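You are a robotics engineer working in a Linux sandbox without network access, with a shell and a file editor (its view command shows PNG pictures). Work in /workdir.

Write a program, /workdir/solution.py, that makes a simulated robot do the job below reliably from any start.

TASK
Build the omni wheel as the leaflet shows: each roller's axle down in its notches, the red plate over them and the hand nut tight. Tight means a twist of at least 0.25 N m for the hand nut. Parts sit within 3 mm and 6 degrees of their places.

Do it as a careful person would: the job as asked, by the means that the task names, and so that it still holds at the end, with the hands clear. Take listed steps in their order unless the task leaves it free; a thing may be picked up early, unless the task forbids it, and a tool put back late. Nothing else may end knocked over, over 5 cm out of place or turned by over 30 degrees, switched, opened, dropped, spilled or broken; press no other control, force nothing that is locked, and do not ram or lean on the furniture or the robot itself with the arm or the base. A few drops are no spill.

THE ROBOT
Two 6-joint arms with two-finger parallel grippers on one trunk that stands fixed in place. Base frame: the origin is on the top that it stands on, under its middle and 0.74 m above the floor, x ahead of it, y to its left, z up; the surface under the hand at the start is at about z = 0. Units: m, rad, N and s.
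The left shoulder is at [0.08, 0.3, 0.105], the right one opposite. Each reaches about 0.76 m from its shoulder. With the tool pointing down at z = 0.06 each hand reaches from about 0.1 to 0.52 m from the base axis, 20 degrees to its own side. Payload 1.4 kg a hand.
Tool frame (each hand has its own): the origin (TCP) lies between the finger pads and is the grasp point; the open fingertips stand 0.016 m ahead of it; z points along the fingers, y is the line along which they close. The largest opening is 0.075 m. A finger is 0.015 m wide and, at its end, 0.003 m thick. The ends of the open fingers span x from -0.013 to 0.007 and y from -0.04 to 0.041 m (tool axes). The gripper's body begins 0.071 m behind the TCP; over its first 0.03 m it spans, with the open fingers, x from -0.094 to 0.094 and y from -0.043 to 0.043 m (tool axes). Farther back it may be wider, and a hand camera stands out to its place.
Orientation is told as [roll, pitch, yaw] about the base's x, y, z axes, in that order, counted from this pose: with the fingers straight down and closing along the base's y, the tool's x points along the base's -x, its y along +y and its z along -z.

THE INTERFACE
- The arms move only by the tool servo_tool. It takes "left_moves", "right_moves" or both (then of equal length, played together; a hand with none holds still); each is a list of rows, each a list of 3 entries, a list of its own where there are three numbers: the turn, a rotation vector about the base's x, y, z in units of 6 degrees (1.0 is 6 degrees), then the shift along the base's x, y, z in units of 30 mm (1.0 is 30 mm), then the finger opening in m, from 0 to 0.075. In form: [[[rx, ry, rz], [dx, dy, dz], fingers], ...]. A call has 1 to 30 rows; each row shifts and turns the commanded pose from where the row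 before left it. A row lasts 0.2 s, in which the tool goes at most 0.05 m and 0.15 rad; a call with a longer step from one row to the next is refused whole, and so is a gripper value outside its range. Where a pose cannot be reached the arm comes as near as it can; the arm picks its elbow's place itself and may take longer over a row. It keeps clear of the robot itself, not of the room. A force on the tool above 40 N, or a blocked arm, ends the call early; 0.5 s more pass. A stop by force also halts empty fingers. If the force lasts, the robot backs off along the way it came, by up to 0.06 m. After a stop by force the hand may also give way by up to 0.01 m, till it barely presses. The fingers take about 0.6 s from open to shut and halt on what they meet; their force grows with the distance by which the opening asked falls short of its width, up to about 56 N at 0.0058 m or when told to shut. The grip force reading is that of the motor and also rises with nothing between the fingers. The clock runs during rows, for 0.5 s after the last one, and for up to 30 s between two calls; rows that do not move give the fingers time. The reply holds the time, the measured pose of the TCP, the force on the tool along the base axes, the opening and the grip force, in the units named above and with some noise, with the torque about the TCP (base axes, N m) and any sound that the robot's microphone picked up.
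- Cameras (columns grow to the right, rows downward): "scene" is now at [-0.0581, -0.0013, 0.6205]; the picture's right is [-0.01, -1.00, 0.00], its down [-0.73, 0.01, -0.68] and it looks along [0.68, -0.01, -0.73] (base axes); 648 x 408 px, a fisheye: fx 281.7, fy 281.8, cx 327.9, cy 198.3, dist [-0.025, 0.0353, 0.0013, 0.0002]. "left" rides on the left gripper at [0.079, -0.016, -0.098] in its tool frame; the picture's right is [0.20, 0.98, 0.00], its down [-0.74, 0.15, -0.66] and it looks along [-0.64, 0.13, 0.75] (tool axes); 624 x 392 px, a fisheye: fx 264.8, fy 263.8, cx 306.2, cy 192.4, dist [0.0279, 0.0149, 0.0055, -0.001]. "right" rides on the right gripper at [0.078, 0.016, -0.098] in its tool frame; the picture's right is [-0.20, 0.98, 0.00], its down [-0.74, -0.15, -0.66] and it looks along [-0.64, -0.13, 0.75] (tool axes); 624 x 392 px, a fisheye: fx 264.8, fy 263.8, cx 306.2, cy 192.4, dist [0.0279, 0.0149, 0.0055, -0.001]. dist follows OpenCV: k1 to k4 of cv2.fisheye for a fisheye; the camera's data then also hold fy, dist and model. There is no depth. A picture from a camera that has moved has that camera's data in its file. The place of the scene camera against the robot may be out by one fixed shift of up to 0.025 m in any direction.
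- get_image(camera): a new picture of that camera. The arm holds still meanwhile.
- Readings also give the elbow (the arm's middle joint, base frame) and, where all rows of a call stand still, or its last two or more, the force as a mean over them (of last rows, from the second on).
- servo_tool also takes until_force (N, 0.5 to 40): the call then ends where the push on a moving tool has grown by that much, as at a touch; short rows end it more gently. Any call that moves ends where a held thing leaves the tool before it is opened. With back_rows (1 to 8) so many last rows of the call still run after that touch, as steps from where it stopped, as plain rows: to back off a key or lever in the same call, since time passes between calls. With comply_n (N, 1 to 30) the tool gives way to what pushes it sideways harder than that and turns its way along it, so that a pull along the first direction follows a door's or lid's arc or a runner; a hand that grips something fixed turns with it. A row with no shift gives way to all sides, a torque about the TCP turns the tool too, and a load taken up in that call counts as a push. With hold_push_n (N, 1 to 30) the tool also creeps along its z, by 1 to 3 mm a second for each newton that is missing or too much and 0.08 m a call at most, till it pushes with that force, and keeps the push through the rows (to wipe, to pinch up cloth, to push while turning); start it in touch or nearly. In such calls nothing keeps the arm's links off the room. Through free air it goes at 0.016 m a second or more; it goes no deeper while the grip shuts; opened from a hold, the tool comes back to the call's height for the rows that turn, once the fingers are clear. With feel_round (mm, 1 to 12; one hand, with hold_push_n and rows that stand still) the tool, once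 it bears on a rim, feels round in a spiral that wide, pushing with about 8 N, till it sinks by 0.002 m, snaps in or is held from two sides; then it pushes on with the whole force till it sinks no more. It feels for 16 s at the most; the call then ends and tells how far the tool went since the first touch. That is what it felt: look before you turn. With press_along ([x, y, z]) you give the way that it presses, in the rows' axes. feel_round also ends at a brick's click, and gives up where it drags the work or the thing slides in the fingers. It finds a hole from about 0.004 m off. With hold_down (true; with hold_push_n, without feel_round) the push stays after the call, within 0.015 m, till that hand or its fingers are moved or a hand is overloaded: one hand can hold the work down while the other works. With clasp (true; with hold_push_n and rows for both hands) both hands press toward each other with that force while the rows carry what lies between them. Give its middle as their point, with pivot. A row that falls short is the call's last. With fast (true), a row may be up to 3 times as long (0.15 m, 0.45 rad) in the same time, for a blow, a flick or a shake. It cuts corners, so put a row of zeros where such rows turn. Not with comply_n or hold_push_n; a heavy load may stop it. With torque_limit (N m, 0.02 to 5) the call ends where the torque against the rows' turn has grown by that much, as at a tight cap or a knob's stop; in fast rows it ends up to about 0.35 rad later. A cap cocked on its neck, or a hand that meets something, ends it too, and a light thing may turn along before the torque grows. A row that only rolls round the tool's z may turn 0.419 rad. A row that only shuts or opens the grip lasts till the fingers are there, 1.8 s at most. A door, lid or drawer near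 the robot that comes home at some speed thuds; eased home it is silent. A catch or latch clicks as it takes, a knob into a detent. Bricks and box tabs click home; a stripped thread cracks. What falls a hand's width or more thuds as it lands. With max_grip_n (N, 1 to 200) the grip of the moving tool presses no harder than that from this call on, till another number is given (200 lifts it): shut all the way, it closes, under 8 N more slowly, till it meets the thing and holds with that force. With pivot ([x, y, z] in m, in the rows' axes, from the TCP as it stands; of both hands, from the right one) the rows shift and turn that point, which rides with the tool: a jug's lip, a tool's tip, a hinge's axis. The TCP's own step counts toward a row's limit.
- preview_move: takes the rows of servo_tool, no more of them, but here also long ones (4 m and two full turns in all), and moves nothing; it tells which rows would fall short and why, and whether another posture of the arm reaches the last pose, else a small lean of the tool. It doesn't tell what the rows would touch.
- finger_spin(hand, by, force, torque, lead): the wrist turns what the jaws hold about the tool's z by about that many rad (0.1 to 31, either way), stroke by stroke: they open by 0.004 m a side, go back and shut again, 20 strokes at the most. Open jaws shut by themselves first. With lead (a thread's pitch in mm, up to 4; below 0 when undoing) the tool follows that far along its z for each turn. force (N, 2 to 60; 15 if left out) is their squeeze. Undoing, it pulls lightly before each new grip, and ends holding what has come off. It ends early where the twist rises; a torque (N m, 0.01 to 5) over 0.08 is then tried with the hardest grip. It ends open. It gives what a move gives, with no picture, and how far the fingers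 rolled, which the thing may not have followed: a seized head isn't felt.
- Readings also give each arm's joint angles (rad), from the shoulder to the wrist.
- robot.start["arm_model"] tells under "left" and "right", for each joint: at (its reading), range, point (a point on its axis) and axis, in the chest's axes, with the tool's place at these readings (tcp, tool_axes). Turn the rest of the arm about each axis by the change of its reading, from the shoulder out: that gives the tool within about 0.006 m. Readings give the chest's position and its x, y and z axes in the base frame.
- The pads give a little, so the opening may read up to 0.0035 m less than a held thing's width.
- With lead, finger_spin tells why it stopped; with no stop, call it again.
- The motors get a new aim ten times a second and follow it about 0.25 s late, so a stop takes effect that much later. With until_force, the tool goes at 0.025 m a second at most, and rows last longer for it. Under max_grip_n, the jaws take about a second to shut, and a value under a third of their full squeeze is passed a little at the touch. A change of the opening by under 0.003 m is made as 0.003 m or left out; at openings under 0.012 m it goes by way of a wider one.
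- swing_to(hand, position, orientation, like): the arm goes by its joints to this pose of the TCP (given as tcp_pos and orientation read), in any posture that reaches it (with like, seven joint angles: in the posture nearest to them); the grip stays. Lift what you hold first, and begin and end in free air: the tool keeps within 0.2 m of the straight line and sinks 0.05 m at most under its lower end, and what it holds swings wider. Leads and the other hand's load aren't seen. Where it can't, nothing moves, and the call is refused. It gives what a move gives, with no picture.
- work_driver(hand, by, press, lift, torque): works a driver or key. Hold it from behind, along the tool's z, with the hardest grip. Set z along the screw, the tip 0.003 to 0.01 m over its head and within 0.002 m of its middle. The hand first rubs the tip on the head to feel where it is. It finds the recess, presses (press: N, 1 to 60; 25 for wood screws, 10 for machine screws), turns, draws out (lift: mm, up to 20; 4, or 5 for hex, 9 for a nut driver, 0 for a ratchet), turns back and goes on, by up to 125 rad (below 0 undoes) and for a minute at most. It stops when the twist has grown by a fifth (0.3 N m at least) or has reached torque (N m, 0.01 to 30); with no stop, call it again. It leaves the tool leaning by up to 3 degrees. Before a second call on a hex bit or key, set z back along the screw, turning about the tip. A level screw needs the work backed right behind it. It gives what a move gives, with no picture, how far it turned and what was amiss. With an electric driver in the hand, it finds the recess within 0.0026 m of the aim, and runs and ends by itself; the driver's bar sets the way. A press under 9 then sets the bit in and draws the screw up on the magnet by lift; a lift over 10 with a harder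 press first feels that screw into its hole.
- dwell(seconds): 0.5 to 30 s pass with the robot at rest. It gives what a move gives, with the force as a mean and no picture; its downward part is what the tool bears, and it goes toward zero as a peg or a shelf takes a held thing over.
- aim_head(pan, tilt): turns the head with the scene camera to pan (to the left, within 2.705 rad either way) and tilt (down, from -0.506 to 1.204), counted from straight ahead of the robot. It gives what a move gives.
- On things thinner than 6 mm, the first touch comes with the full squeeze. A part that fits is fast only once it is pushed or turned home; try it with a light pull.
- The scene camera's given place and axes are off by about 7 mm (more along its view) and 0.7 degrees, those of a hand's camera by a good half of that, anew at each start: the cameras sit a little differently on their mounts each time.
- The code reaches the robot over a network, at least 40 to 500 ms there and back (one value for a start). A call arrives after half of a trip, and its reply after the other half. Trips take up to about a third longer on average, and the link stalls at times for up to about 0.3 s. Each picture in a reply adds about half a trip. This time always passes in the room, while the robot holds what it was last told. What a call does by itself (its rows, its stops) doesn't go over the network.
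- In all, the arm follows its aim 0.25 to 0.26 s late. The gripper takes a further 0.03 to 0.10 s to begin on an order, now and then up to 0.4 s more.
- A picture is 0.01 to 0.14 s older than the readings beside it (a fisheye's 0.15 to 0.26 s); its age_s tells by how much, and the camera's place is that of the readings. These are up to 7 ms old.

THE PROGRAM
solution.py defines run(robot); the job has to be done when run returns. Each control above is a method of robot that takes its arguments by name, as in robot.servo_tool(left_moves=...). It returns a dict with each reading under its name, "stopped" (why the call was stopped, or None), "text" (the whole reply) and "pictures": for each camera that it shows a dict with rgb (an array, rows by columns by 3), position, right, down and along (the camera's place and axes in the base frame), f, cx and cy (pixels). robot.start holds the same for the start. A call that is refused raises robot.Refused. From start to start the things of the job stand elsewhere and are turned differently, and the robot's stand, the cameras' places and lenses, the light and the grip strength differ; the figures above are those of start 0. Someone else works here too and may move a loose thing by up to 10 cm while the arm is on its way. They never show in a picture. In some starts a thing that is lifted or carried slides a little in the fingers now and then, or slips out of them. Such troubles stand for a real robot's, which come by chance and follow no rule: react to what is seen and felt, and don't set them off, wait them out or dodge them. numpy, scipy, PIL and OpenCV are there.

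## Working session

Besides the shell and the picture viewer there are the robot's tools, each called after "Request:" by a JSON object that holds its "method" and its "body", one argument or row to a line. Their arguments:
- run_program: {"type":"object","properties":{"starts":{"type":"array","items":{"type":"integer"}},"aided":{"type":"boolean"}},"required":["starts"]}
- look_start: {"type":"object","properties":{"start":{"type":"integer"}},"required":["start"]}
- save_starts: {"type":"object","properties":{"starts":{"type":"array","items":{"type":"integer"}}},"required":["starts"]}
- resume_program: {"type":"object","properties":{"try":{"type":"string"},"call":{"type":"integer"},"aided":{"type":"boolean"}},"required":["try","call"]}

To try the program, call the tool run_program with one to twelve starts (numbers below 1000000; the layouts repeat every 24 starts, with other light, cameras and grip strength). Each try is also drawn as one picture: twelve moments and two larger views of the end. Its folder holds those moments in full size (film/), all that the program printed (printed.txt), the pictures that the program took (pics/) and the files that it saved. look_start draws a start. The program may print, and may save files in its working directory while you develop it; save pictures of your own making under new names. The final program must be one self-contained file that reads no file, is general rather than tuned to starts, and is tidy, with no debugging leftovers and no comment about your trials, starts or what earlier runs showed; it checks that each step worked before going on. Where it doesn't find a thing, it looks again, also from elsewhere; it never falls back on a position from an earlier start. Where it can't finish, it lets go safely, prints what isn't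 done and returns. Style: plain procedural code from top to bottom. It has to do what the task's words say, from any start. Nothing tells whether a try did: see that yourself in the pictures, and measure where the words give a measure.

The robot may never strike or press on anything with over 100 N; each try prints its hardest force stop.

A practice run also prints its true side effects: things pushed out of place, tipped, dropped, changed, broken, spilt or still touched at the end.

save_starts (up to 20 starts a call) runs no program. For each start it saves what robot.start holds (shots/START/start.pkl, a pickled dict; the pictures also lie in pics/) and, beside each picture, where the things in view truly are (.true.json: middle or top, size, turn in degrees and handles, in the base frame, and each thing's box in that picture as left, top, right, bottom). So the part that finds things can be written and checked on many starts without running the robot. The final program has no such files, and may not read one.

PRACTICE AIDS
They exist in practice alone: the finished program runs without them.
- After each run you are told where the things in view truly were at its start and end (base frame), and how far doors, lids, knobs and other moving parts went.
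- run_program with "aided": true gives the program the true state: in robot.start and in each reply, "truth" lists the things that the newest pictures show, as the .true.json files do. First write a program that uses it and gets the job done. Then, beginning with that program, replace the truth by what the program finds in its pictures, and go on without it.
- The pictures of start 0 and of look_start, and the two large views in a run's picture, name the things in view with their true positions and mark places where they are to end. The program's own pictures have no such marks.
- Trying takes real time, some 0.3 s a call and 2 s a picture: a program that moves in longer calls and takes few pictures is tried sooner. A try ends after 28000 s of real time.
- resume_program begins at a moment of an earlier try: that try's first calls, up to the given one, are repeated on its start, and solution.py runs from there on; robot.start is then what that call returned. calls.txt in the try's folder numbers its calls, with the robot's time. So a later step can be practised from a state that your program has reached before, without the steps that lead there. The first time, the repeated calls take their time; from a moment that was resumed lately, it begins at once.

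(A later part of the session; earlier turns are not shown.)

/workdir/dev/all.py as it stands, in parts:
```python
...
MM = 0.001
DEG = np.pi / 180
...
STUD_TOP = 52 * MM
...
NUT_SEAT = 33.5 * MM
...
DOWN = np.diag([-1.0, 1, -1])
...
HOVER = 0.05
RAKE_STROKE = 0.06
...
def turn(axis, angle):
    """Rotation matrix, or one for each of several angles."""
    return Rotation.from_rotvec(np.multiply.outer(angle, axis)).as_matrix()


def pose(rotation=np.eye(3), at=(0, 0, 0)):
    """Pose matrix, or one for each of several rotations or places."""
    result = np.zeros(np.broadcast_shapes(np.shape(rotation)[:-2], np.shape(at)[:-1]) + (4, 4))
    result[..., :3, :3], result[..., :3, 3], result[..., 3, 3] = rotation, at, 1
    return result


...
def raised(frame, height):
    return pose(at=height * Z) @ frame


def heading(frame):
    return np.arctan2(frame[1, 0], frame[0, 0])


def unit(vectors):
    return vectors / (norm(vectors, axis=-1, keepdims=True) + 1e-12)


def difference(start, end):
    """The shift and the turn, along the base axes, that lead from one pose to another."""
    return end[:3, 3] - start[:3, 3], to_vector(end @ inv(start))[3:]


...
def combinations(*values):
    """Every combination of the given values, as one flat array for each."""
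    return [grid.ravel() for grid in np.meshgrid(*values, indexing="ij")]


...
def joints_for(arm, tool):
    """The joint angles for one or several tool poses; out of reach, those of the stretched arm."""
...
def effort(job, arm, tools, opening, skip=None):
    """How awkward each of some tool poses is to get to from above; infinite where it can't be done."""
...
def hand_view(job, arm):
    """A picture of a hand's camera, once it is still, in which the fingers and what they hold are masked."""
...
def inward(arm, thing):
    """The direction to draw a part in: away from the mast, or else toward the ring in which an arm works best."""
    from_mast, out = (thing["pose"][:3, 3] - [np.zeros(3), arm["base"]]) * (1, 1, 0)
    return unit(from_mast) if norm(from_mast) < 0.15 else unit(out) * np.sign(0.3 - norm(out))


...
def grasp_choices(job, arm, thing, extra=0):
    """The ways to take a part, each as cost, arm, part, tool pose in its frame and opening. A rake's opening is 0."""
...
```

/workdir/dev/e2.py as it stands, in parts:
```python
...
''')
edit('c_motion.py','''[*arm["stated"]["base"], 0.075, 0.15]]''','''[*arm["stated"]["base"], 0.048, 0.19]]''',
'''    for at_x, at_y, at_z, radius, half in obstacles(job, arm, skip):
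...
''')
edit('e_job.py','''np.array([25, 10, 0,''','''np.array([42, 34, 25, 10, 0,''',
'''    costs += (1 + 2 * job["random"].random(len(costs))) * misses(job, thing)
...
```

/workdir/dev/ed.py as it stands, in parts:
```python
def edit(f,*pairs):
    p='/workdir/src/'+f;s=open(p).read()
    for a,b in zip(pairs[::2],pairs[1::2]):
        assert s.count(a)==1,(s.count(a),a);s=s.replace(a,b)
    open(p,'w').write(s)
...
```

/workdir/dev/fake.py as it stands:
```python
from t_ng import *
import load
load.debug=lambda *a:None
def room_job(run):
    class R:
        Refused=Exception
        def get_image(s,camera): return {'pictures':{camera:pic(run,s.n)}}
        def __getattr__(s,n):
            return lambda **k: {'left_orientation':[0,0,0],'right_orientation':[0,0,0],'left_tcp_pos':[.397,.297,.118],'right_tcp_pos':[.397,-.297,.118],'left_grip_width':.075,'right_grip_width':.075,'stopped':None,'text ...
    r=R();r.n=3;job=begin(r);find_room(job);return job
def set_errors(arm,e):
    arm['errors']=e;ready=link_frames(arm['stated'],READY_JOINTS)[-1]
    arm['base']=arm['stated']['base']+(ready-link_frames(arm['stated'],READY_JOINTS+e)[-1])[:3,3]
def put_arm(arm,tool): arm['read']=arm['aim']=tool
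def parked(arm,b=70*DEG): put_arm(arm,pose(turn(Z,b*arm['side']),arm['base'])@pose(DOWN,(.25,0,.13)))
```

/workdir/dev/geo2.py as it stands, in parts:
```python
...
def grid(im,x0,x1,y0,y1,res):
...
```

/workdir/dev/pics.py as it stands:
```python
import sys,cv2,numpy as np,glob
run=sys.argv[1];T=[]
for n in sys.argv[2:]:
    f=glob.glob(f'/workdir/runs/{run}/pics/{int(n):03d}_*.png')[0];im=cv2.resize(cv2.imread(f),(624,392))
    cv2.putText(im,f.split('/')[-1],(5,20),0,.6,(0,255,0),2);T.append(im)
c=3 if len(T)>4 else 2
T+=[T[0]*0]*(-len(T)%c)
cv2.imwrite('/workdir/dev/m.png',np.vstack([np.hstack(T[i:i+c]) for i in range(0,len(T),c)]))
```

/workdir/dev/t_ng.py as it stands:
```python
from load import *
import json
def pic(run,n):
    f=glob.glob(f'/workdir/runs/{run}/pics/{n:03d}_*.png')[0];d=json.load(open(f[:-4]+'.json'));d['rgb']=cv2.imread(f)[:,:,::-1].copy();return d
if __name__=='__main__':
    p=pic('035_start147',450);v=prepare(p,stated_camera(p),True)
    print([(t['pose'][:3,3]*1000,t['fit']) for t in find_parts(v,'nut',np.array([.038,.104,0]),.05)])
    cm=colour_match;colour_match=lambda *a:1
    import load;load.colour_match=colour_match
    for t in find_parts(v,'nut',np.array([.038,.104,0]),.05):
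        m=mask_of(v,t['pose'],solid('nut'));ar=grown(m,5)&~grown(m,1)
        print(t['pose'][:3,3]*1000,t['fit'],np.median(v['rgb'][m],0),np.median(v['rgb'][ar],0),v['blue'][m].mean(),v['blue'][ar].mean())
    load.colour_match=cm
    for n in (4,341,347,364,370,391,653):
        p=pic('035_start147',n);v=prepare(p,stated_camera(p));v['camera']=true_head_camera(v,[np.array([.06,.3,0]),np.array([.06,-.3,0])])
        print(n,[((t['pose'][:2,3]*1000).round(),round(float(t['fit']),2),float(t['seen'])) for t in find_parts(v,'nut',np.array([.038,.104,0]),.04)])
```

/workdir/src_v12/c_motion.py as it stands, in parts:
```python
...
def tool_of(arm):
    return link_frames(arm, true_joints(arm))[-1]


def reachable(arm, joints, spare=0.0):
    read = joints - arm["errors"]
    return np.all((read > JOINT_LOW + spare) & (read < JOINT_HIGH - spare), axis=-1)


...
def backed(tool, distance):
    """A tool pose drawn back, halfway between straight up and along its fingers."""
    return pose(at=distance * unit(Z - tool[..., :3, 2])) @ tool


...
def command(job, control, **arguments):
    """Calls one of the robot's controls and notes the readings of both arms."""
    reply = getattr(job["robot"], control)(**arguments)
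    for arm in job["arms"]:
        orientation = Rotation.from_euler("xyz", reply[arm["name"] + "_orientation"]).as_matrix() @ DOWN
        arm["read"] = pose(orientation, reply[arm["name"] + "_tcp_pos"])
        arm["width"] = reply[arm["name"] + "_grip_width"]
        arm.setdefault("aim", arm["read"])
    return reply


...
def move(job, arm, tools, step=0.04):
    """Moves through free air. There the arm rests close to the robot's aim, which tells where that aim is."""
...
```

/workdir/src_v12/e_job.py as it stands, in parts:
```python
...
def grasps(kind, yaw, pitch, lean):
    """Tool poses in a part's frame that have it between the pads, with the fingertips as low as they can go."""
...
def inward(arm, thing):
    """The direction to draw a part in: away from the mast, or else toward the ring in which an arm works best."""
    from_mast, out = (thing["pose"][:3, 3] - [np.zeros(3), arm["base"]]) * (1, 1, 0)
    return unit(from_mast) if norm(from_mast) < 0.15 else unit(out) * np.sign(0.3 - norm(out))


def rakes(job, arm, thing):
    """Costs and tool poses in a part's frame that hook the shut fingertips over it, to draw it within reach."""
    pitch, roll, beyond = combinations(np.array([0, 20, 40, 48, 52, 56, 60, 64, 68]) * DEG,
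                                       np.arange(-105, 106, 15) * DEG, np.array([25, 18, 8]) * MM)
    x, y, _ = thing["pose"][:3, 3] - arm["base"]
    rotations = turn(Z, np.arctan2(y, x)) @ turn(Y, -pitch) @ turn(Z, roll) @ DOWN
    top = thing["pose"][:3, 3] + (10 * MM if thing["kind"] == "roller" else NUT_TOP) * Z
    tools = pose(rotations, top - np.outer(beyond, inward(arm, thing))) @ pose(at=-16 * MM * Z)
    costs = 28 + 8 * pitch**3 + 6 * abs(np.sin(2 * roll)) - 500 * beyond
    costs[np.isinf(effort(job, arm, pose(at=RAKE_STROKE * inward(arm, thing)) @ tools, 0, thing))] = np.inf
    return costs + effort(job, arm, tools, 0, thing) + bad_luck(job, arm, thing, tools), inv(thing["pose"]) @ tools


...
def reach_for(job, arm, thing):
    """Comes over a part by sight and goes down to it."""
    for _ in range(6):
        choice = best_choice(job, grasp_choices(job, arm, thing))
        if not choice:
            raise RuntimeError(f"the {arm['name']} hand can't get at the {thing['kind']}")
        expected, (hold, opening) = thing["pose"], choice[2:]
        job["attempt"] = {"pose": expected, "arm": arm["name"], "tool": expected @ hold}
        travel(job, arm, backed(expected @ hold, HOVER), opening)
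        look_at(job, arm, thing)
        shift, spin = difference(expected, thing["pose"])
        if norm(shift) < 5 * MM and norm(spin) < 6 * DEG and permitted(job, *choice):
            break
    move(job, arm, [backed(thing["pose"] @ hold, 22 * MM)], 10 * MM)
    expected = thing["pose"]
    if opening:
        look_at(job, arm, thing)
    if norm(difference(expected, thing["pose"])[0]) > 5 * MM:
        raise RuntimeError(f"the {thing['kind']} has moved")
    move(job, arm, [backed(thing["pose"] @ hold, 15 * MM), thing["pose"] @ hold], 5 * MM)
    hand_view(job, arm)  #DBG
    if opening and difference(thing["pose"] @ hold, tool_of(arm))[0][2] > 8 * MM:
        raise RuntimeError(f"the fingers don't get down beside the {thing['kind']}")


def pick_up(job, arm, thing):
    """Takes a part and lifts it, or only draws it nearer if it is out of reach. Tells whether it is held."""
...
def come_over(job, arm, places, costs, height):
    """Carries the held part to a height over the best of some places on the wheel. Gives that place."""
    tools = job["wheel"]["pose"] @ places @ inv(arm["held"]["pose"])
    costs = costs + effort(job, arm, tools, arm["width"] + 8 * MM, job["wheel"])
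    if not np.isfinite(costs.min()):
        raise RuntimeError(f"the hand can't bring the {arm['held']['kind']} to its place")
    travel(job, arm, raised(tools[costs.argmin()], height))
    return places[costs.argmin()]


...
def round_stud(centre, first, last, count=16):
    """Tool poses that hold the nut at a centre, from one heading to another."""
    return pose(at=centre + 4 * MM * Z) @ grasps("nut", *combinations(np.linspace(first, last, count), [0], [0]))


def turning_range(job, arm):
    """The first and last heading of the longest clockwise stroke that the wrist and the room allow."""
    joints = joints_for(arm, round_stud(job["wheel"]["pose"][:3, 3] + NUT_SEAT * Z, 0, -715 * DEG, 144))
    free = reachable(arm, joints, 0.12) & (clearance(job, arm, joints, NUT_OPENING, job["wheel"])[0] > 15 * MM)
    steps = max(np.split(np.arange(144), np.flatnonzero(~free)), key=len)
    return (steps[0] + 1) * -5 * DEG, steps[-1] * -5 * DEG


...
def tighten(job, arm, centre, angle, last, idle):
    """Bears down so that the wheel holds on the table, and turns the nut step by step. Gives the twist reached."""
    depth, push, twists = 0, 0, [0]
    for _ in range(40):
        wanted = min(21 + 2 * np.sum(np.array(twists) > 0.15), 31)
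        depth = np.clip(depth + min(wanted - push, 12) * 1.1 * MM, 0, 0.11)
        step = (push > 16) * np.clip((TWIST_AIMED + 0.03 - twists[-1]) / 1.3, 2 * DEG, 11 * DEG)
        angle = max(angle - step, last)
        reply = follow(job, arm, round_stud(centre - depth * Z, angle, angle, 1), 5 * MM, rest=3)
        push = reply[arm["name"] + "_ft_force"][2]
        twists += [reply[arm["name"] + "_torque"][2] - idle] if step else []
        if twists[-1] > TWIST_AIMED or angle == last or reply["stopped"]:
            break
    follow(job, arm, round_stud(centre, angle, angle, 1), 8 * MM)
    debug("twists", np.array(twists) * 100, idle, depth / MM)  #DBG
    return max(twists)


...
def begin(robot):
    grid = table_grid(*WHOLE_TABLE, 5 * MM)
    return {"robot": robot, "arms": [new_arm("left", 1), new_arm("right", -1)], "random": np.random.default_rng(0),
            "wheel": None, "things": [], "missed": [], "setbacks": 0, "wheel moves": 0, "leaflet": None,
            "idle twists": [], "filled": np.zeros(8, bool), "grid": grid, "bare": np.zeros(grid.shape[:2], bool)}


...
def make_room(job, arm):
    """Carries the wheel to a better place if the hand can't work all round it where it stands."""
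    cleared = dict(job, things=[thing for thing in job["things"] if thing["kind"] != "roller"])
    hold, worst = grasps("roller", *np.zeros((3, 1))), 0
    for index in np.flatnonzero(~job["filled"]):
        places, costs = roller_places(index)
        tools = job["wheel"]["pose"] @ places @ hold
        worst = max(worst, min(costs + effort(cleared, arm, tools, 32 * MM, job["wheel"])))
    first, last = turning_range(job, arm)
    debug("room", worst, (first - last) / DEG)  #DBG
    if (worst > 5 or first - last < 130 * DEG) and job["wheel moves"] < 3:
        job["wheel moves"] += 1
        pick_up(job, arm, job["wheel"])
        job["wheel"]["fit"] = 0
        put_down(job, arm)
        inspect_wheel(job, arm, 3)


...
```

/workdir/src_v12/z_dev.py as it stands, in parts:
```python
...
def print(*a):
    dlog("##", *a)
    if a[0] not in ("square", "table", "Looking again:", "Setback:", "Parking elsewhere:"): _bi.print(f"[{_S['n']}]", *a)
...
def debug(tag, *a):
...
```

```bash
cd /workdir/dev && python pics.py 049_start246 214 228 238 243 248 271 275 279 286 && sed -n 258,375p ../runs/049_start246/calls.txt | awk '{printf "%s:%s:%s ", $1,$2,substr($4,1,1)}'
```

```text
258:414.8:s 259:415.0:g 260:423.0:s 261:426.5:s 262:426.7:g 263:427.1:g 264:429.3:p 265:429.5:p 266:429.6:p 267:429.8:p 268:430.0:p 269:430.2:p 270:432.7:s 271:432.9:g 272:433.2:g 273:440.0:s 274:441.2:s 275:441.3:g 276:441.6:g 277:444.4:p 278:444.5:p 279:444.7:p 280:444.9:p 281:451.9:s 282:452.0:g 283:457.3:s 284:457.5:g 285:458.1:g 286:460.7:p 287:460.8:p 288:461.0:p 289:461.2:p 290:461.3:p 291:464.6:s 292:464.8:g 293:468.0:s 294:468.2:g 295:468.6:g 296:471.1:p 297:471.2:p 298:471.4:p 299:471.5:p 300:471.7:p 301:476.4:s 302:476.5:g 303:476.8:g 304:482.6:s 305:482.8:g 306:483.1:g 307:485.8:p 308:486.0:p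 309:486.2:p 310:486.4:p 311:493.5:s 312:493.6:g 313:501.4:s 314:501.6:g 315:502.3:g 316:508.9:s 317:509.1:g 318:509.6:p 319:512.1:s 320:512.3:g 321:521.1:s 322:524.0:s 323:524.2:g 324:531.1:s 325:534.0:s 326:534.2:g 327:534.6:g 328:536.6:p 329:536.8:p 330:537.0:p 331:537.1:p 332:539.7:s 333:539.9:g 334:540.1:g 335:547.1:s 336:552.3:s 337:552.5:g 338:552.7:g 339:555.1:p 340:555.2:p 341:555.4:p 342:555.5:p 343:555.7:p 344:563.4:s 345:564.2:s 346:564.4:g 347:569.6:s 348:569.8:g 349:570.4:g 350:572.7:p 351:572.9:p 352:573.0:p 353:573.2:p 354:577.2:s 355:577.4:g 356:581.4:s 357:581.5:g 358:581.9:g 359:584.1:p 360:584.3:p 361:584.4:p 362:584.6:p 363:584.8:p 364:584.9:p 365:585.1:p 366:592.5:s 367:593.6:s 368:593.8:g 369:599.4:s 370:599.6:g 371:599.9:g 372:602.1:p 373:602.3:p 374:602.5:p 375:602.6:p 
```

View /workdir/dev/m.png

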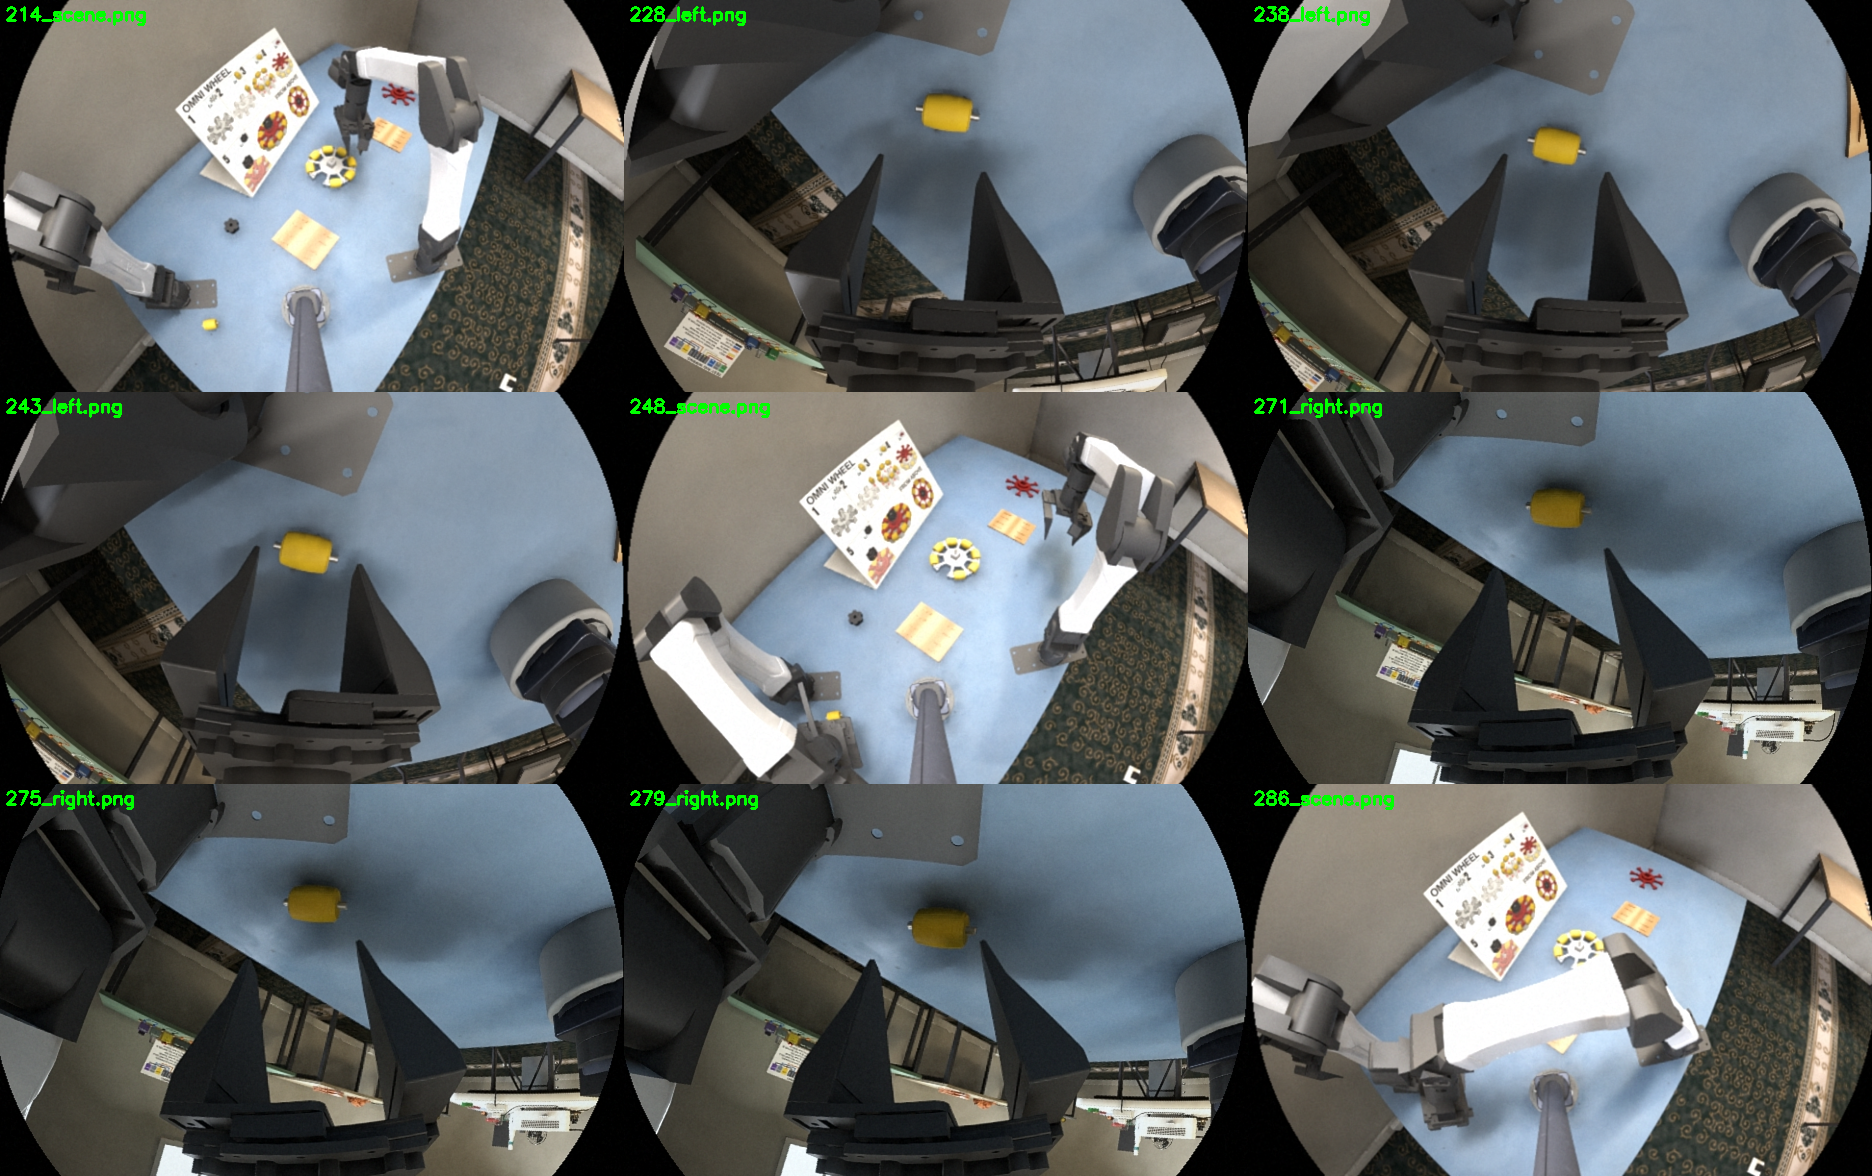

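```bash
cd /workdir && cat > solution.py <<'E'
def run(robot):
    def show(tag, r):
        print(tag, r["left_tcp_pos"], r["left_orientation"], r["left_ft_force"], r["left_grip_width"], r["left_joint angles"] if "left_joint angles" in r else "", r["stopped"],
              [l for l in r["text"].split("\n") if l and not l.startswith(("left", "right", "time", "chest", "head"))])
    show("start", robot.start)
    robot.get_image(camera="left")
    print(robot.preview_move(left_moves=[[[0,0,0],[0,0,0],0.056],[[0,0,0],[0,0,-0.3],0.056]])["text"][-400:])
    for i in range(2):
        show("down4", robot.servo_tool(left_moves=[[[0,0,0],[0,0,-2/30],0.056]]*2+[[[0,0,0],[0,0,0],0.056]]*2))
        robot.get_image(camera="left")
    show("shut", robot.servo_tool(left_moves=[[[0,0,0],[0,0,0],0.0]]*2))
    robot.get_image(camera="left")
    show("up", robot.servo_tool(left_moves=[[[0,0,0],[0,0,.2],0.0]]*5))
    robot.get_image(camera="left")
E
```

```text
(no output)
```

Request:
{"method": "resume_program", "body": {
  "try": "049_start246",
  "call": 249
}}

```text
start 246: the program ran to its end; ended at 402 s after 10 calls; force stops 0; side effects: none; picture: runs/050_start246/film.png
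truly, at the start (base frame, m): omni wheel hub middle [0.365, -0.12, 0.026], turned -45.0 degrees; rubber roller middle [0.184, -0.134, 0.012], turned 27.0 degrees; rubber roller middle [0.296, -0.027, 0.012], turned 17.0 degrees; rubber roller middle [-0.014, 0.216, 0.012], turned 99.0 degrees; rubber roller middle [0.105, 0.069, 0.012], turned 173.0 degrees; rubber roller middle [0.441, -0.225, 0.012], turned -99.0 degrees; rubber roller middle [0.595, -0.332, 0.012], turned 6.0 degrees; rubber roller middle [0.301, -0.331, 0.012], turned -146.0 degrees; rubber roller middle [0.233, -0.184, 0.012], turned -117.0 degrees; clamp plate middle [0.674, -0.438, 0.009], turned 121.0 degrees; hand nut middle [0.224, 0.155, 0.009], turned 124.0 degrees; roller rack middle [0.473, -0.326, 0.004], turned -45.0 degrees; leaflet middle [0.531, 0.063, 0.133], turned -34.0 degrees; roller rack middle [0.169, -0.022, 0.004], turned -45.0 degrees
truly, at the end (base frame, m): omni wheel hub middle [0.365, -0.12, 0.026], turned -45.0 degrees; rubber roller middle [0.365, -0.062, 0.014], turned 0.0 degrees; rubber roller middle [-0.014, 0.216, 0.012], turned 99.0 degrees; rubber roller middle [0.406, -0.08, 0.014], turned 135.0 degrees; rubber roller middle [0.424, -0.119, 0.014], turned -90.0 degrees; rubber roller middle [0.308, -0.12, 0.014], turned -90.0 degrees; rubber roller middle [0.407, -0.161, 0.014], turned -135.0 degrees; clamp plate middle [0.674, -0.438, 0.009], turned 121.0 degrees; hand nut middle [0.224, 0.155, 0.009], turned 124.0 degrees; roller rack middle [0.169, -0.022, 0.004], turned -45.0 degrees
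start [0.088, 0.4905, 0.0953] [0.019, 0.03, 1.374] [0.1, 0.4, 0.2] 0.0749 [-1.401, -0.101, 0.0, 2.046, 1.227, 1.59, -0.03] None []
every row is in reach
down4 [0.0878, 0.4911, 0.0924] [0.019, 0.026, 1.372] [0.2, -0.5, 0.9] 0.0559 [-1.401, -0.099, 0.0, 2.054, 1.213, 1.59, -0.03] None []
down4 [0.0879, 0.4913, 0.0885] [0.019, 0.028, 1.373] [0.2, 1.3, 1.7] 0.0559 [-1.403, -0.096, 0.0, 2.068, 1.197, 1.59, -0.03] None []
shut [0.0877, 0.4913, 0.0874] [0.019, 0.031, 1.372] [0.7, 1.2, 1.3] 0.0 [-1.403, -0.091, 0.0, 2.068, 1.196, 1.59, -0.031] None []
up [0.0885, 0.4907, 0.1152] [0.019, 0.035, 1.368] [-0.8, -3.6, -2.5] 0.0 [-1.398, -0.103, 0.0, 1.969, 1.311, 1.59, -0.03] None []
```

```bash
cd /workdir; sed -n 180,228p runs/049_start246/calls.txt | awk '{printf "%s:%s:%s ", $1,$2,substr($4,1,1)}'; echo; for n in 227 228 237 238 242 243; do python -c "
import json;d=json.load(open('runs/049_start246/pics/${n}_left.json'));print(d['position'],d['along'])"; done; ls -d runs/*start{6,30,102,126,150,174,198,222} 2>/dev/null
```

```text
180:303.3:g 181:307.4:s 182:307.6:g 183:308.9:s 184:310.0:s 185:312.7:s 186:313.0:g 187:313.4:g 188:315.6:p 189:315.8:p 190:315.9:p 191:316.1:p 192:319.4:s 193:319.6:p 194:319.8:p 195:320.0:p 196:320.2:p 197:329.0:s 198:334.6:s 199:334.9:g 200:335.1:g 201:335.6:p 202:335.8:p 203:336.0:p 204:336.1:p 205:336.3:p 206:336.5:p 207:336.6:p 208:338.6:s 209:338.8:g 210:339.0:g 211:339.3:p 212:339.5:p 213:341.7:s 214:341.9:g 215:342.1:g 216:345.1:s 217:345.3:p 218:345.4:p 219:347.7:s 220:347.9:g 221:357.5:s 222:363.4:s 223:366.9:s 224:367.1:g 225:374.0:s 226:377.1:s 227:377.2:g 228:377.7:g 
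[0.068, 0.2054, 0.1695] [-0.6468, 0.022, -0.7623]
[0.068, 0.2054, 0.1695] [-0.6468, 0.022, -0.7623]
[0.0643, 0.2045, 0.1843] [-0.4865, -0.0075, -0.8736]
[0.0643, 0.2045, 0.1843] [-0.4865, -0.0075, -0.8736]
[0.0654, 0.2049, 0.1633] [-0.4819, -0.0033, -0.8762]
[0.0654, 0.2049, 0.1633] [-0.4819, -0.0033, -0.8762]
runs/023_start6
runs/024_start6
runs/026_start30
runs/027_start30
runs/028_start30
runs/030_start102
runs/034_start126
runs/035_start150
runs/036_start150
runs/038_start150
runs/039_start150
runs/040_start174
runs/043_start198
runs/046_start222
```

Request:
{"method": "resume_program", "body": {
  "try": "049_start246",
  "call": 216
}}

```text
start 246: the program ran to its end; ended at 353 s after 10 calls; force stops 0; side effects: omni roller is still touched; picture: runs/051_start246/film.png
truly, at the start (base frame, m): omni wheel hub middle [0.365, -0.12, 0.026], turned -45.0 degrees; rubber roller middle [0.184, -0.134, 0.012], turned 27.0 degrees; rubber roller middle [0.296, -0.027, 0.012], turned 17.0 degrees; rubber roller middle [-0.014, 0.216, 0.012], turned 99.0 degrees; rubber roller middle [0.105, 0.069, 0.012], turned 173.0 degrees; rubber roller middle [0.441, -0.225, 0.012], turned -99.0 degrees; rubber roller middle [0.595, -0.332, 0.012], turned 6.0 degrees; rubber roller middle [0.301, -0.331, 0.012], turned -146.0 degrees; rubber roller middle [0.233, -0.184, 0.012], turned -117.0 degrees; clamp plate middle [0.674, -0.438, 0.009], turned 121.0 degrees; hand nut middle [0.224, 0.155, 0.009], turned 124.0 degrees; roller rack middle [0.473, -0.326, 0.004], turned -45.0 degrees; leaflet middle [0.531, 0.063, 0.133], turned -34.0 degrees; roller rack middle [0.169, -0.022, 0.004], turned -45.0 degrees
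truly, at the end (base frame, m): omni wheel hub middle [0.365, -0.12, 0.026], turned -45.0 degrees; rubber roller middle [0.325, -0.161, 0.014], turned -45.0 degrees; rubber roller middle [0.365, -0.062, 0.014], turned 0.0 degrees; rubber roller middle [-0.013, 0.214, 0.018], turned 99.0 degrees; rubber roller middle [0.406, -0.08, 0.014], turned 135.0 degrees; rubber roller middle [0.424, -0.119, 0.014], turned -90.0 degrees; rubber roller middle [0.366, -0.178, 0.014], turned 0.0 degrees; rubber roller middle [0.308, -0.12, 0.014], turned -90.0 degrees; rubber roller middle [0.407, -0.161, 0.014], turned -135.0 degrees; clamp plate middle [0.674, -0.438, 0.009], turned 121.0 degrees; hand nut middle [0.224, 0.155, 0.009], turned 124.0 degrees; roller rack middle [0.473, -0.326, 0.004], turned -45.0 degrees; roller rack middle [0.169, -0.022, 0.004], turned -45.0 degrees
start [0.0093, 0.208, 0.0327] [-0.188, 0.197, -3.112] [-0.5, 1.2, 1.0] 0.0551 [2.354, -0.192, 0.0, 2.449, 1.157, 1.566, -0.738] None []
every row is in reach
down4 [0.0088, 0.2078, 0.0283] [-0.19, 0.197, -3.112] [0.0, -0.4, 1.4] 0.0551 [2.354, -0.182, 0.0, 2.459, 1.136, 1.566, -0.738] None []
down4 [0.0094, 0.2084, 0.0259] [-0.188, 0.197, -3.112] [0.4, 0.8, 4.4] 0.0549 [2.354, -0.18, 0.0, 2.468, 1.126, 1.566, -0.738] None []
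shut [0.0095, 0.2084, 0.0254] [-0.189, 0.201, -3.112] [-0.2, -0.1, 2.2] 0.0395 [2.358, -0.176, 0.0, 2.47, 1.122, 1.569, -0.737] None []
up [0.0097, 0.209, 0.0312] [-0.194, 0.202, -3.112] [0.0, 0.7, -2.2] 0.0395 [2.356, -0.187, 0.0, 2.454, 1.154, 1.566, -0.737] None []
```

```bash
cd /workdir && cp sol_clean_048.py solution.py; ls runs/051_start246/pics/*.png; for r in 030_start102 034_start126 039_start150 040_start174 043_start198 046_start222; do echo "== $r"; cat runs/$r/printed.txt | head -5 | cut -c1-150; grep -h "grasp.*roller \[ *-[0-9]" runs/$r/dbg.txt 2>/dev/null | head -6 | cut -c1-160; done
```

```text
runs/051_start246/pics/250_left.png
runs/051_start246/pics/254_left.png
runs/051_start246/pics/256_left.png
runs/051_start246/pics/258_left.png
runs/051_start246/pics/260_left.png
== 030_start102
Setback: the left arm fell short by 44 mm
The wheel is built; the nut took 0.42 N m.
== 034_start126
Setback: the left arm fell short by 18 mm
Setback: the fingers missed the roller
Setback: the fingers missed the roller
The wheel is built; the nut took 0.43 N m.
== 039_start150
[4] at [  8.8 208.1  36.1]
[7] at [ -9.9 208.6  57.1] 0.0399
== 040_start174
The wheel is built; the nut took 0.46 N m.
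== 043_start198
Setback: the roller is not where it was last seen
The wheel is built; the nut took 0.38 N m.
== 046_start222
Setback: the left arm fell short by 47 mm
The wheel is built; the nut took 0.46 N m.
```

```bash
cd /workdir && cp -r src src_v12b && cd dev && python - <<'E'
from ed import *
import inspect,ed;print(inspect.getsource(ed))
E
cat ../build.sh ../clean.sh; timeout 250 python - <<'E' 2>&1 | head -70
from fake import *
job=room_job('049_start246');L,R=job['arms'];parked(L);parked(R,20*DEG);job['builder']=R
job['wheel']={'kind':'hub','pose':pose(turn(Z,-45*DEG),(.365,-.12,0)),'fit':1,'seen':1}
for at,yaw in [((.007,.236),130),((-.014,.216),99),((0.0,.22),90),((.115,.25),90),((.125,.3),90),((.06,.178),0),((.11,.2),90)]:
    t={'kind':'roller','pose':pose(turn(Z,yaw*DEG),(*at,.012)),'fit':1,'seen':1};job['things']=[t]
    print(at,yaw)
    for arm in (L,R):
        c=sorted(grasp_choices(job,arm,t),key=lambda c:c[0])
        print('  ',arm['name'],len(c),sum(x[4]==0 for x in c),[(round(x[0]),*Rotation.from_matrix(x[3][:3,:3]@DOWN).as_euler('ZXY',True).round().astype(int).tolist()) for x in c[:5]])
    arm=L
    pitch, roll, beyond = combinations(np.array([-45,-35,-25,-15,0]) * DEG, np.arange(-105, 106, 15) * DEG, np.array([18, 8,2]) * MM)
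    x, y, _ = t["pose"][:3, 3] - arm["base"]
    rot = turn(Z, np.arctan2(y, x)) @ turn(Y, -pitch) @ turn(Z, roll) @ DOWN
    tools = pose(rot, t["pose"][:3, 3] + .01*Z - np.outer(beyond, inward(arm, t))) @ pose(at=-16 * MM * Z)
    e=effort(job,arm,tools,0,t);e2=effort(job, arm, pose(at=RAKE_STROKE * inward(arm, t)) @ tools, 0, t)
    print('   rakes',np.isfinite(e).sum(),np.isfinite(e+e2).sum(),[(round(e[i]),round(pitch[i]/DEG),round(roll[i]/DEG),round(beyond[i]/MM)) for i in np.argsort(e+0*np.where(np.isfinite(e2),0,np.nan))[:8] if np.isfinite(e[i]+e2[i])])
E
```

```text
def edit(f,*pairs):
    p='/workdir/src/'+f;s=open(p).read()
    for a,b in zip(pairs[::2],pairs[1::2]):
        assert s.count(a)==1,(s.count(a),a);s=s.replace(a,b)
    open(p,'w').write(s)
def func(f,name,text):
    import re
    p='/workdir/src/'+f;s=open(p).read();a=s.index('\ndef '+name+'(')+1;b=s.index('\n\n\n',a)
    open(p,'w').write(s[:a]+text.strip('\n')+s[b:] if text else s[:a]+s[b+3:])

#!/bin/bash
# usage: build.sh extra.py  -> development solution.py
cd /workdir; cat src/[a-y]_*.py src/z_dev.py "$@" > solution.py; python -m py_compile solution.py
#!/bin/bash
# the finished solution.py
cd /workdir; for f in src/[a-y]_*.py; do grep -v '#DBG$' $f; echo; echo; done | python -c "
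import sys,re
s=re.sub(r'\n{4,}','\n\n\n',sys.stdin.read()).rstrip()+'\n'
open('solution.py','w').write(s)"; python -m py_compile solution.py; wc solution.py
table [28. 30. 25. 14.] [0.6 0.3 0.2 1. ] [0.7 0.7 0. ]
(0.007, 0.236) 130
   left 5 0 [(15, 45, -20, 0), (17, 45, -10, 0), (17, 45, -20, 10), (17, 60, -20, 10), (21, 60, -20, 25)]
   right 0 0 []
   rakes 3 0 []
(-0.014, 0.216) 99
   left 36 3 [(6, 180, 20, 0), (9, 75, -10, 0), (9, 75, -10, -10), (10, 90, -20, -10), (10, 180, 10, 0)]
   right 10 0 [(14, -75, 30, -10), (16, -90, 30, 0), (16, 75, -10, -20), (17, 90, -10, -20), (17, 90, -20, -20)]
   rakes 18 2 [(9, 0, 75, 8), (9, 0, 60, 18)]
(0.0, 0.22) 90
   left 13 0 [(9, 90, -10, 0), (13, 105, -20, 0), (13, 90, -20, -10), (13, 75, -20, 0), (13, 75, -10, 0)]
   right 5 0 [(19, 90, -20, -20), (19, 90, -30, -20), (19, 105, -30, -10), (19, 105, -20, -20), (20, 105, -30, -20)]
   rakes 9 0 []
(0.115, 0.25) 90
   left 4 0 [(16, -105, 10, 10), (17, -105, 20, 10), (18, -105, 30, 10), (19, -105, 20, 25)]
   right 83 72 [(17, 75, -20, -50), (18, -105, 30, 10), (18, 75, -30, -50), (18, 75, -20, -45), (19, -105, 20, 25)]
   rakes 11 11 [(2, -15, 45, 2), (2, -25, 45, 2), (2, -25, 30, 2), (4, -15, 45, 8), (4, -25, 45, 8), (4, -25, 30, 8), (4, -15, 60, 2), (5, -25, -45, 2)]
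(0.125, 0.3) 90
   left 18 0 [(14, -90, 20, 34), (15, -90, 30, 10), (16, -75, 20, 10), (17, -75, 10, 34), (18, -90, 10, 42)]
   right 8 5 [(18, 75, -30, -45), (18, 75, -30, -50), (29, -105, 30, 42), (35, -96, 60, 0), (36, -96, 56, 0)]
   rakes 4 4 [(4, -15, 45, 2), (4, -25, 30, 2), (9, -25, 30, 8), (9, -15, 45, 8)]
(0.06, 0.178) 0
   left 5 1 [(14, -90, -20, 25), (16, -90, -10, 25), (18, -105, -30, 0), (19, -90, -30, 10), (38, -60, 0, 0)]
   right 16 3 [(14, 105, 0, -45), (15, 105, 0, -50), (16, 105, -10, -45), (16, 105, 10, -45), (16, 105, 10, -50)]
   rakes 30 14 [(2, -15, 90, 2), (2, -15, 75, 2), (2, -15, 60, 2), (2, -15, 45, 2), (5, 0, 30, 2), (5, -15, 90, 8), (5, -15, 75, 8), (6, -15, 60, 8)]
(0.11, 0.2) 90
   left 80 3 [(7, -105, 0, 0), (8, -120, 10, 0), (8, -105, 0, 10), (8, -120, 0, 25), (8, -120, 0, 10)]
   right 169 53 [(8, 60, 0, -38), (9, 60, 0, -45), (9, -105, 10, 0), (9, 60, 0, -50), (9, -120, 0, 34)]
   rakes 45 31 [(4, -15, 60, 2), (4, -15, 75, 2), (4, -15, 45, 2), (4, -15, 30, 2), (4, 0, 60, 2), (5, -15, 90, 2), (5, 0, 75, 2), (5, -25, -15, 8)]
```

```bash
cd /workdir/dev && python - <<'E'
from ed import *
edit('e_job.py',
'''    """The direction to draw a part in: away from the mast, or else toward the ring in which an arm works best."""
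    from_mast, out = (thing["pose"][:3, 3] - [np.zeros(3), arm["base"]]) * (1, 1, 0)
    return unit(from_mast) if norm(from_mast) < 0.15 else unit(out) * np.sign(0.3 - norm(out))
''',
'''    """The direction to draw a part in: away from the mast, or else toward the ring in which an arm works best."""
    from_mast, out = (thing["pose"][:3, 3] - [np.zeros(3), arm["base"]]) * (1, 1, 0)
    if norm(from_mast) < 0.15:
        return unit(from_mast)
    not_backward = np.maximum(out, (0, -1, 0))
    return unit(not_backward if norm(out) < 0.3 else -out)
''',
'np.array([0, 20, 40, 48, 52, 56, 60, 64, 68]) * DEG,','np.array([-25, -12, 0, 20, 40, 48, 52, 56, 60, 64, 68]) * DEG,',
'28 + 8 * pitch**3 +','28 + 8 * abs(pitch) ** 3 +',
'''    move(job, arm, [backed(thing["pose"] @ hold, 15 * MM), thing["pose"] @ hold], 5 * MM)
    hand_view(job, arm)  #DBG
    if opening and difference(thing["pose"] @ hold, tool_of(arm))[0][2] > 8 * MM:
''',
'''    goal = thing["pose"] @ hold
    move(job, arm, [backed(goal, 15 * MM), goal], 5 * MM)
    too_high = (tool_of(arm) - goal)[2, 3]
    debug("too high", too_high / MM, arm["push"])  #DBG
    if opening and too_high > 5 * MM and arm["push"] < 6:
        move(job, arm, [raised(goal, -0.75 * too_high)], 5 * MM)
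    hand_view(job, arm)  #DBG
    if opening and (tool_of(arm) - goal)[2, 3] > 8 * MM:
''',
'''    costs = costs + effort(job, arm, tools, arm["width"] + 8 * MM, job["wheel"])
    if not np.isfinite(costs.min()):
''',
'''    costs = costs + effort(job, arm, raised(tools, min(height - HOVER, 0)), arm["width"] + 8 * MM, job["wheel"])
    if not np.isfinite(costs.min()):
        job["out of reach"] += 1
''',
'''    if (worst > 5 or first - last < 130 * DEG) and job["wheel moves"] < 3:
        job["wheel moves"] += 1
        pick_up(job, arm, job["wheel"])
        job["wheel"]["fit"] = 0
''',
'''    if (worst > 5 or first - last < 130 * DEG or job["out of reach"] > 1) and job["wheel moves"] < 3:
        job["wheel moves"] += 1
        pick_up(job, arm, job["wheel"])
        job["wheel"]["fit"], job["out of reach"] = 0, 0
''',
'''            "wheel": None, "things": [], "missed": [], "setbacks": 0, "wheel moves": 0, "leaflet": None,
            "idle twists": [], "filled": np.zeros(8, bool), "grid": grid, "bare": np.zeros(grid.shape[:2], bool)}
''',
'''            "wheel": None, "leaflet": None, "things": [], "missed": [], "idle twists": [],
            "setbacks": 0, "wheel moves": 0, "out of reach": 0,
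            "filled": np.zeros(8, bool), "grid": grid, "bare": np.zeros(grid.shape[:2], bool)}
''',
'''        push = reply[arm["name"] + "_ft_force"][2]
''','''        push = arm["push"]
''')
edit('c_motion.py','''        arm["width"] = reply[arm["name"] + "_grip_width"]
''','''        arm["width"], arm["push"] = reply[arm["name"] + "_grip_width"], reply[arm["name"] + "_ft_force"][2]
''')
E
timeout 280 python - <<'E' 2>&1 | head -60
from fake import *
job=room_job('049_start246');L,R=job['arms'];parked(L);parked(R,20*DEG);job['builder']=R
job['wheel']={'kind':'hub','pose':pose(turn(Z,-45*DEG),(.365,-.12,0)),'fit':1,'seen':1}
for at,yaw in [((.007,.236),130),((0.0,.22),90),((.115,.25),90)]:
    t={'kind':'roller','pose':pose(turn(Z,yaw*DEG),(*at,.012)),'fit':1,'seen':1};job['things']=[t]
    c=sorted(grasp_choices(job,L,t),key=lambda c:c[0])
    print(at,len(c),sum(x[4]==0 for x in c),[(round(x[0]),joints_for(L,t['pose']@x[3]).round(2).tolist()) for x in c if x[4]==0][:4])
job=room_job('049_start244');L,R=job['arms'];parked(L);job['builder']=R;job['filled'][:]=True
rng=np.random.default_rng(1)
for d in (.36,.38,.40,.42,.44,.46):
  job['wheel']={'kind':'wheel','pose':pose(turn(Z,-30*DEG),(.06+d*np.cos(.2),-.3+d*np.sin(.2),0)),'fit':1,'seen':1};n=np.zeros(4,int)
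  for i in range(30):
    set_errors(R,rng.normal(0,[.012]*3+[.045]*3));R['held']=None
    first,last=turning_range(job,R)
    if first-last<130*DEG: n[0]+=1;continue
    R['held']={'kind':'nut','pose':inv(grasps('nut',*np.zeros((3,1)))[0])};R['width']=.034
    nut = round_stud(np.zeros(3), first - 10 * DEG, last)[0] @ R["held"]["pose"]
    place = pose(turn(Z, [heading(nut) - heading(job["wheel"]["pose"])]), STUD_TOP * Z)
    tools = job["wheel"]["pose"] @ place @ inv(R["held"]["pose"])
    n[1]+=np.isinf(effort(job,R,tools,.042,job['wheel'])[0]);n[2]+=np.isinf(effort(job,R,raised(tools,-.025),.042,job['wheel'])[0])
    n[3]+=not reachable(R,joints_for(R,round_stud(job['wheel']['pose'][:3,3] + (NUT_SEAT + 35 * MM) * Z, last, last)[0]),0)
  print(d,'moved/old fail/new fail/screw hover beyond limit',n)
E
cd ../runs; grep -h -B1 -E "servo . 2 \[ *-?0\. +-?0\. +-?0\.\]" 02[6-9]_*/dbg.txt 03*/dbg.txt 2>/dev/null | grep lag | sed -E 's/.*lag \[([^]]*)\].*/\1/' | awk '{n++; if($3>5)h++; if($3>3)m++} END{print n,m,h}'
```

```text
Traceback (most recent call last):
  File "<stdin>", line 2, in <module>
  File "/workdir/dev/fake.py", line 10, in room_job
    r=R();r.n=3;job=begin(r);find_room(job);return job
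                             ~~~~~~~~~^^^^^
  File "/workdir/dev/all.py", line 832, in find_room
    command(job, "aim_head", pan=pan, tilt=tilt)
    ~~~~~~~^^^^^^^^^^^^^^^^^^^^^^^^^^^^^^^^^^^^^
  File "/workdir/dev/all.py", line 712, in command
    arm["width"], arm["push"] = reply[arm["name"] + "_grip_width"], reply[arm["name"] + "_ft_force"][2]
                                                                    ~~~~~^^^^^^^^^^^^^^^^^^^^^^^^^^^
KeyError: 'left_ft_force'
546 145 15
```

```bash
cd /workdir/dev && sed -i "s/'stopped':None/'left_ft_force':[0,0,0],'right_ft_force':[0,0,0],'stopped':None/" fake.py && timeout 280 python - <<'E' 2>&1 | head -60
from fake import *
job=room_job('049_start246');L,R=job['arms'];parked(L);parked(R,20*DEG);job['builder']=R
job['wheel']={'kind':'hub','pose':pose(turn(Z,-45*DEG),(.365,-.12,0)),'fit':1,'seen':1}
for at,yaw in [((.007,.236),130),((0.0,.22),90),((.115,.25),90)]:
    t={'kind':'roller','pose':pose(turn(Z,yaw*DEG),(*at,.012)),'fit':1,'seen':1};job['things']=[t]
    c=sorted(grasp_choices(job,L,t),key=lambda c:c[0])
    print(at,len(c),sum(x[4]==0 for x in c),[(round(x[0]),joints_for(L,t['pose']@x[3]).round(2).tolist()) for x in c if x[4]==0][:4])
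job=room_job('049_start244');L,R=job['arms'];parked(L);job['builder']=R;job['filled'][:]=True
rng=np.random.default_rng(1)
for d in (.36,.38,.40,.42,.44,.46):
  job['wheel']={'kind':'wheel','pose':pose(turn(Z,-30*DEG),(.06+d*np.cos(.2),-.3+d*np.sin(.2),0)),'fit':1,'seen':1};n=np.zeros(4,int)
  for i in range(30):
    set_errors(R,rng.normal(0,[.012]*3+[.045]*3));R['held']=None
    first,last=turning_range(job,R)
    if first-last<130*DEG: n[0]+=1;continue
    R['held']={'kind':'nut','pose':inv(grasps('nut',*np.zeros((3,1)))[0])};R['width']=.034
    nut = round_stud(np.zeros(3), first - 10 * DEG, last)[0] @ R["held"]["pose"]
    place = pose(turn(Z, [heading(nut) - heading(job["wheel"]["pose"])]), STUD_TOP * Z)
    tools = job["wheel"]["pose"] @ place @ inv(R["held"]["pose"])
    n[1]+=np.isinf(effort(job,R,tools,.042,job['wheel'])[0]);n[2]+=np.isinf(effort(job,R,raised(tools,-.025),.042,job['wheel'])[0])
    n[3]+=not reachable(R,joints_for(R,round_stud(job['wheel']['pose'][:3,3] + (NUT_SEAT + 35 * MM) * Z, last, last)[0]),0)
  print(d,'moved/old fail/new fail/screw hover beyond limit',n)
E
sed -n 300,345p ../runs/049_start244/calls.txt | awk '{printf "%s:%s:%s ", $1,$2,substr($4,1,1)}'
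```

```text
table [28. 30. 25. 14.] [0.6 0.3 0.2 1. ] [0.7 0.7 0. ]
(0.007, 0.236) 5 0 []
(0.0, 0.22) 13 0 []
(0.115, 0.25) 9 5 [(34, [-0.61, -0.1, 0.88, -0.35, 0.05, 0.41]), (35, [-0.56, -0.13, 0.89, -0.33, 0.08, 0.62]), (35, [-0.61, -0.14, 0.91, -0.34, 0.05, 0.41]), (35, [-0.51, -0.41, 0.98, -0.36, 0.05, 0.56])]
table [21. 36. 35. 13.] [0.6 0.3 0.2 1. ] [0.7 0.7 0. ]
0.36 moved/old fail/new fail/screw hover beyond limit [0 0 0 0]
0.38 moved/old fail/new fail/screw hover beyond limit [0 3 0 0]
0.4 moved/old fail/new fail/screw hover beyond limit [0 7 0 0]
0.42 moved/old fail/new fail/screw hover beyond limit [8 4 0 0]
0.44 moved/old fail/new fail/screw hover beyond limit [18  6  0  0]
0.46 moved/old fail/new fail/screw hover beyond limit [28  0  0  0]
300:510.3:s 301:513.9:s 302:515.1:s 303:516.3:s 304:518.9:s 305:526.0:s 306:526.1:g 307:528.0:p 308:528.0:p 309:528.2:p 310:528.3:p 311:534.1:s 312:534.2:g 313:534.4:p 314:534.5:p 315:536.7:s 316:536.8:g 317:539.8:s 318:541.0:s 319:543.8:s 320:543.9:g 321:544.1:p 322:545.7:s 323:545.8:g 324:550.0:s 325:553.6:s 326:554.8:s 327:556.1:s 328:558.7:s 329:558.8:g 330:561.6:s 331:565.9:s 332:566.0:g 333:572.9:s 334:577.1:s 335:577.2:g 336:579.7:g 337:586.3:s 338:586.4:g 339:588.7:s 340:588.8:g 341:591.5:s 342:592.7:s 343:595.3:s 344:595.4:g 345:595.7:p 
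```

```bash
cd /workdir/dev && timeout 280 python - <<'E' 2>&1 | head -70
from fake import *
job=room_job('049_start246');L,R=job['arms'];parked(L);parked(R,20*DEG);job['builder']=R
job['wheel']={'kind':'hub','pose':pose(turn(Z,-45*DEG),(.365,-.12,0)),'fit':1,'seen':1}
for at,yaw in [((.007,.236),130),((0.0,.22),90),((-.02,.26),90)]:
  t={'kind':'roller','pose':pose(turn(Z,yaw*DEG),(*at,.012)),'fit':1,'seen':1};job['things']=[t]
  for arm in (L,R):
   for ang in (-75,-90,-110,-130,-150):
    d=turn(Z,ang*DEG)@X
    pitch, lean, roll, beyond = combinations(np.array([-35,-25,-12,0,20,40,48,56]) * DEG, np.array([0,-20,20,-35,35])*DEG,np.arange(-105, 106, 15) * DEG, np.array([25,18, 8]) * MM)
    x, y, _ = t["pose"][:3, 3] - arm["base"]
    rot = turn(Z, np.arctan2(y, x)) @ turn(Y, -pitch) @turn(X,lean)@ turn(Z, roll) @ DOWN
    tools = pose(rot, t["pose"][:3, 3] + .01*Z - np.outer(beyond, d)) @ pose(at=-16 * MM * Z)
    e=effort(job,arm,tools,0,t);e2=effort(job, arm, pose(at=RAKE_STROKE * d) @ tools, 0, t);e3=effort(job, arm, pose(at=.035 * d) @ tools, 0, t)
    s=np.where(np.isfinite(e2),e,np.inf)
    if np.isfinite(e).any(): print(at,arm['name'],ang,np.isfinite(e).sum(),np.isfinite(e+e3).sum(),np.isfinite(e+e2).sum(),[(round(e[i]),round(pitch[i]/DEG),round(lean[i]/DEG),round(roll[i]/DEG),round(beyond[i]/MM)) for i in np.argsort(s)[:5] if np.isfinite(s[i])])
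E
```

```text
table [28. 30. 25. 14.] [0.6 0.3 0.2 1. ] [0.7 0.7 0. ]
(0.007, 0.236) left -75 8 2 0 []
(0.007, 0.236) left -90 5 1 0 []
(0.007, 0.236) left -110 1 0 0 []
(0.007, 0.236) left -130 1 0 0 []
(0.007, 0.236) left -150 1 0 0 []
(0.0, 0.22) left -75 25 7 1 [(8, 0, 0, 45, 18)]
(0.0, 0.22) left -90 17 2 0 []
(0.0, 0.22) left -110 9 1 0 []
(0.0, 0.22) left -130 5 0 0 []
(0.0, 0.22) left -150 5 0 0 []
(-0.02, 0.26) left -75 16 2 1 [(5, -12, 0, 75, 8)]
(-0.02, 0.26) left -90 14 1 0 []
(-0.02, 0.26) left -110 11 1 0 []
(-0.02, 0.26) left -130 7 1 1 [(8, -12, 0, 75, 8)]
(-0.02, 0.26) left -150 8 1 0 []
```

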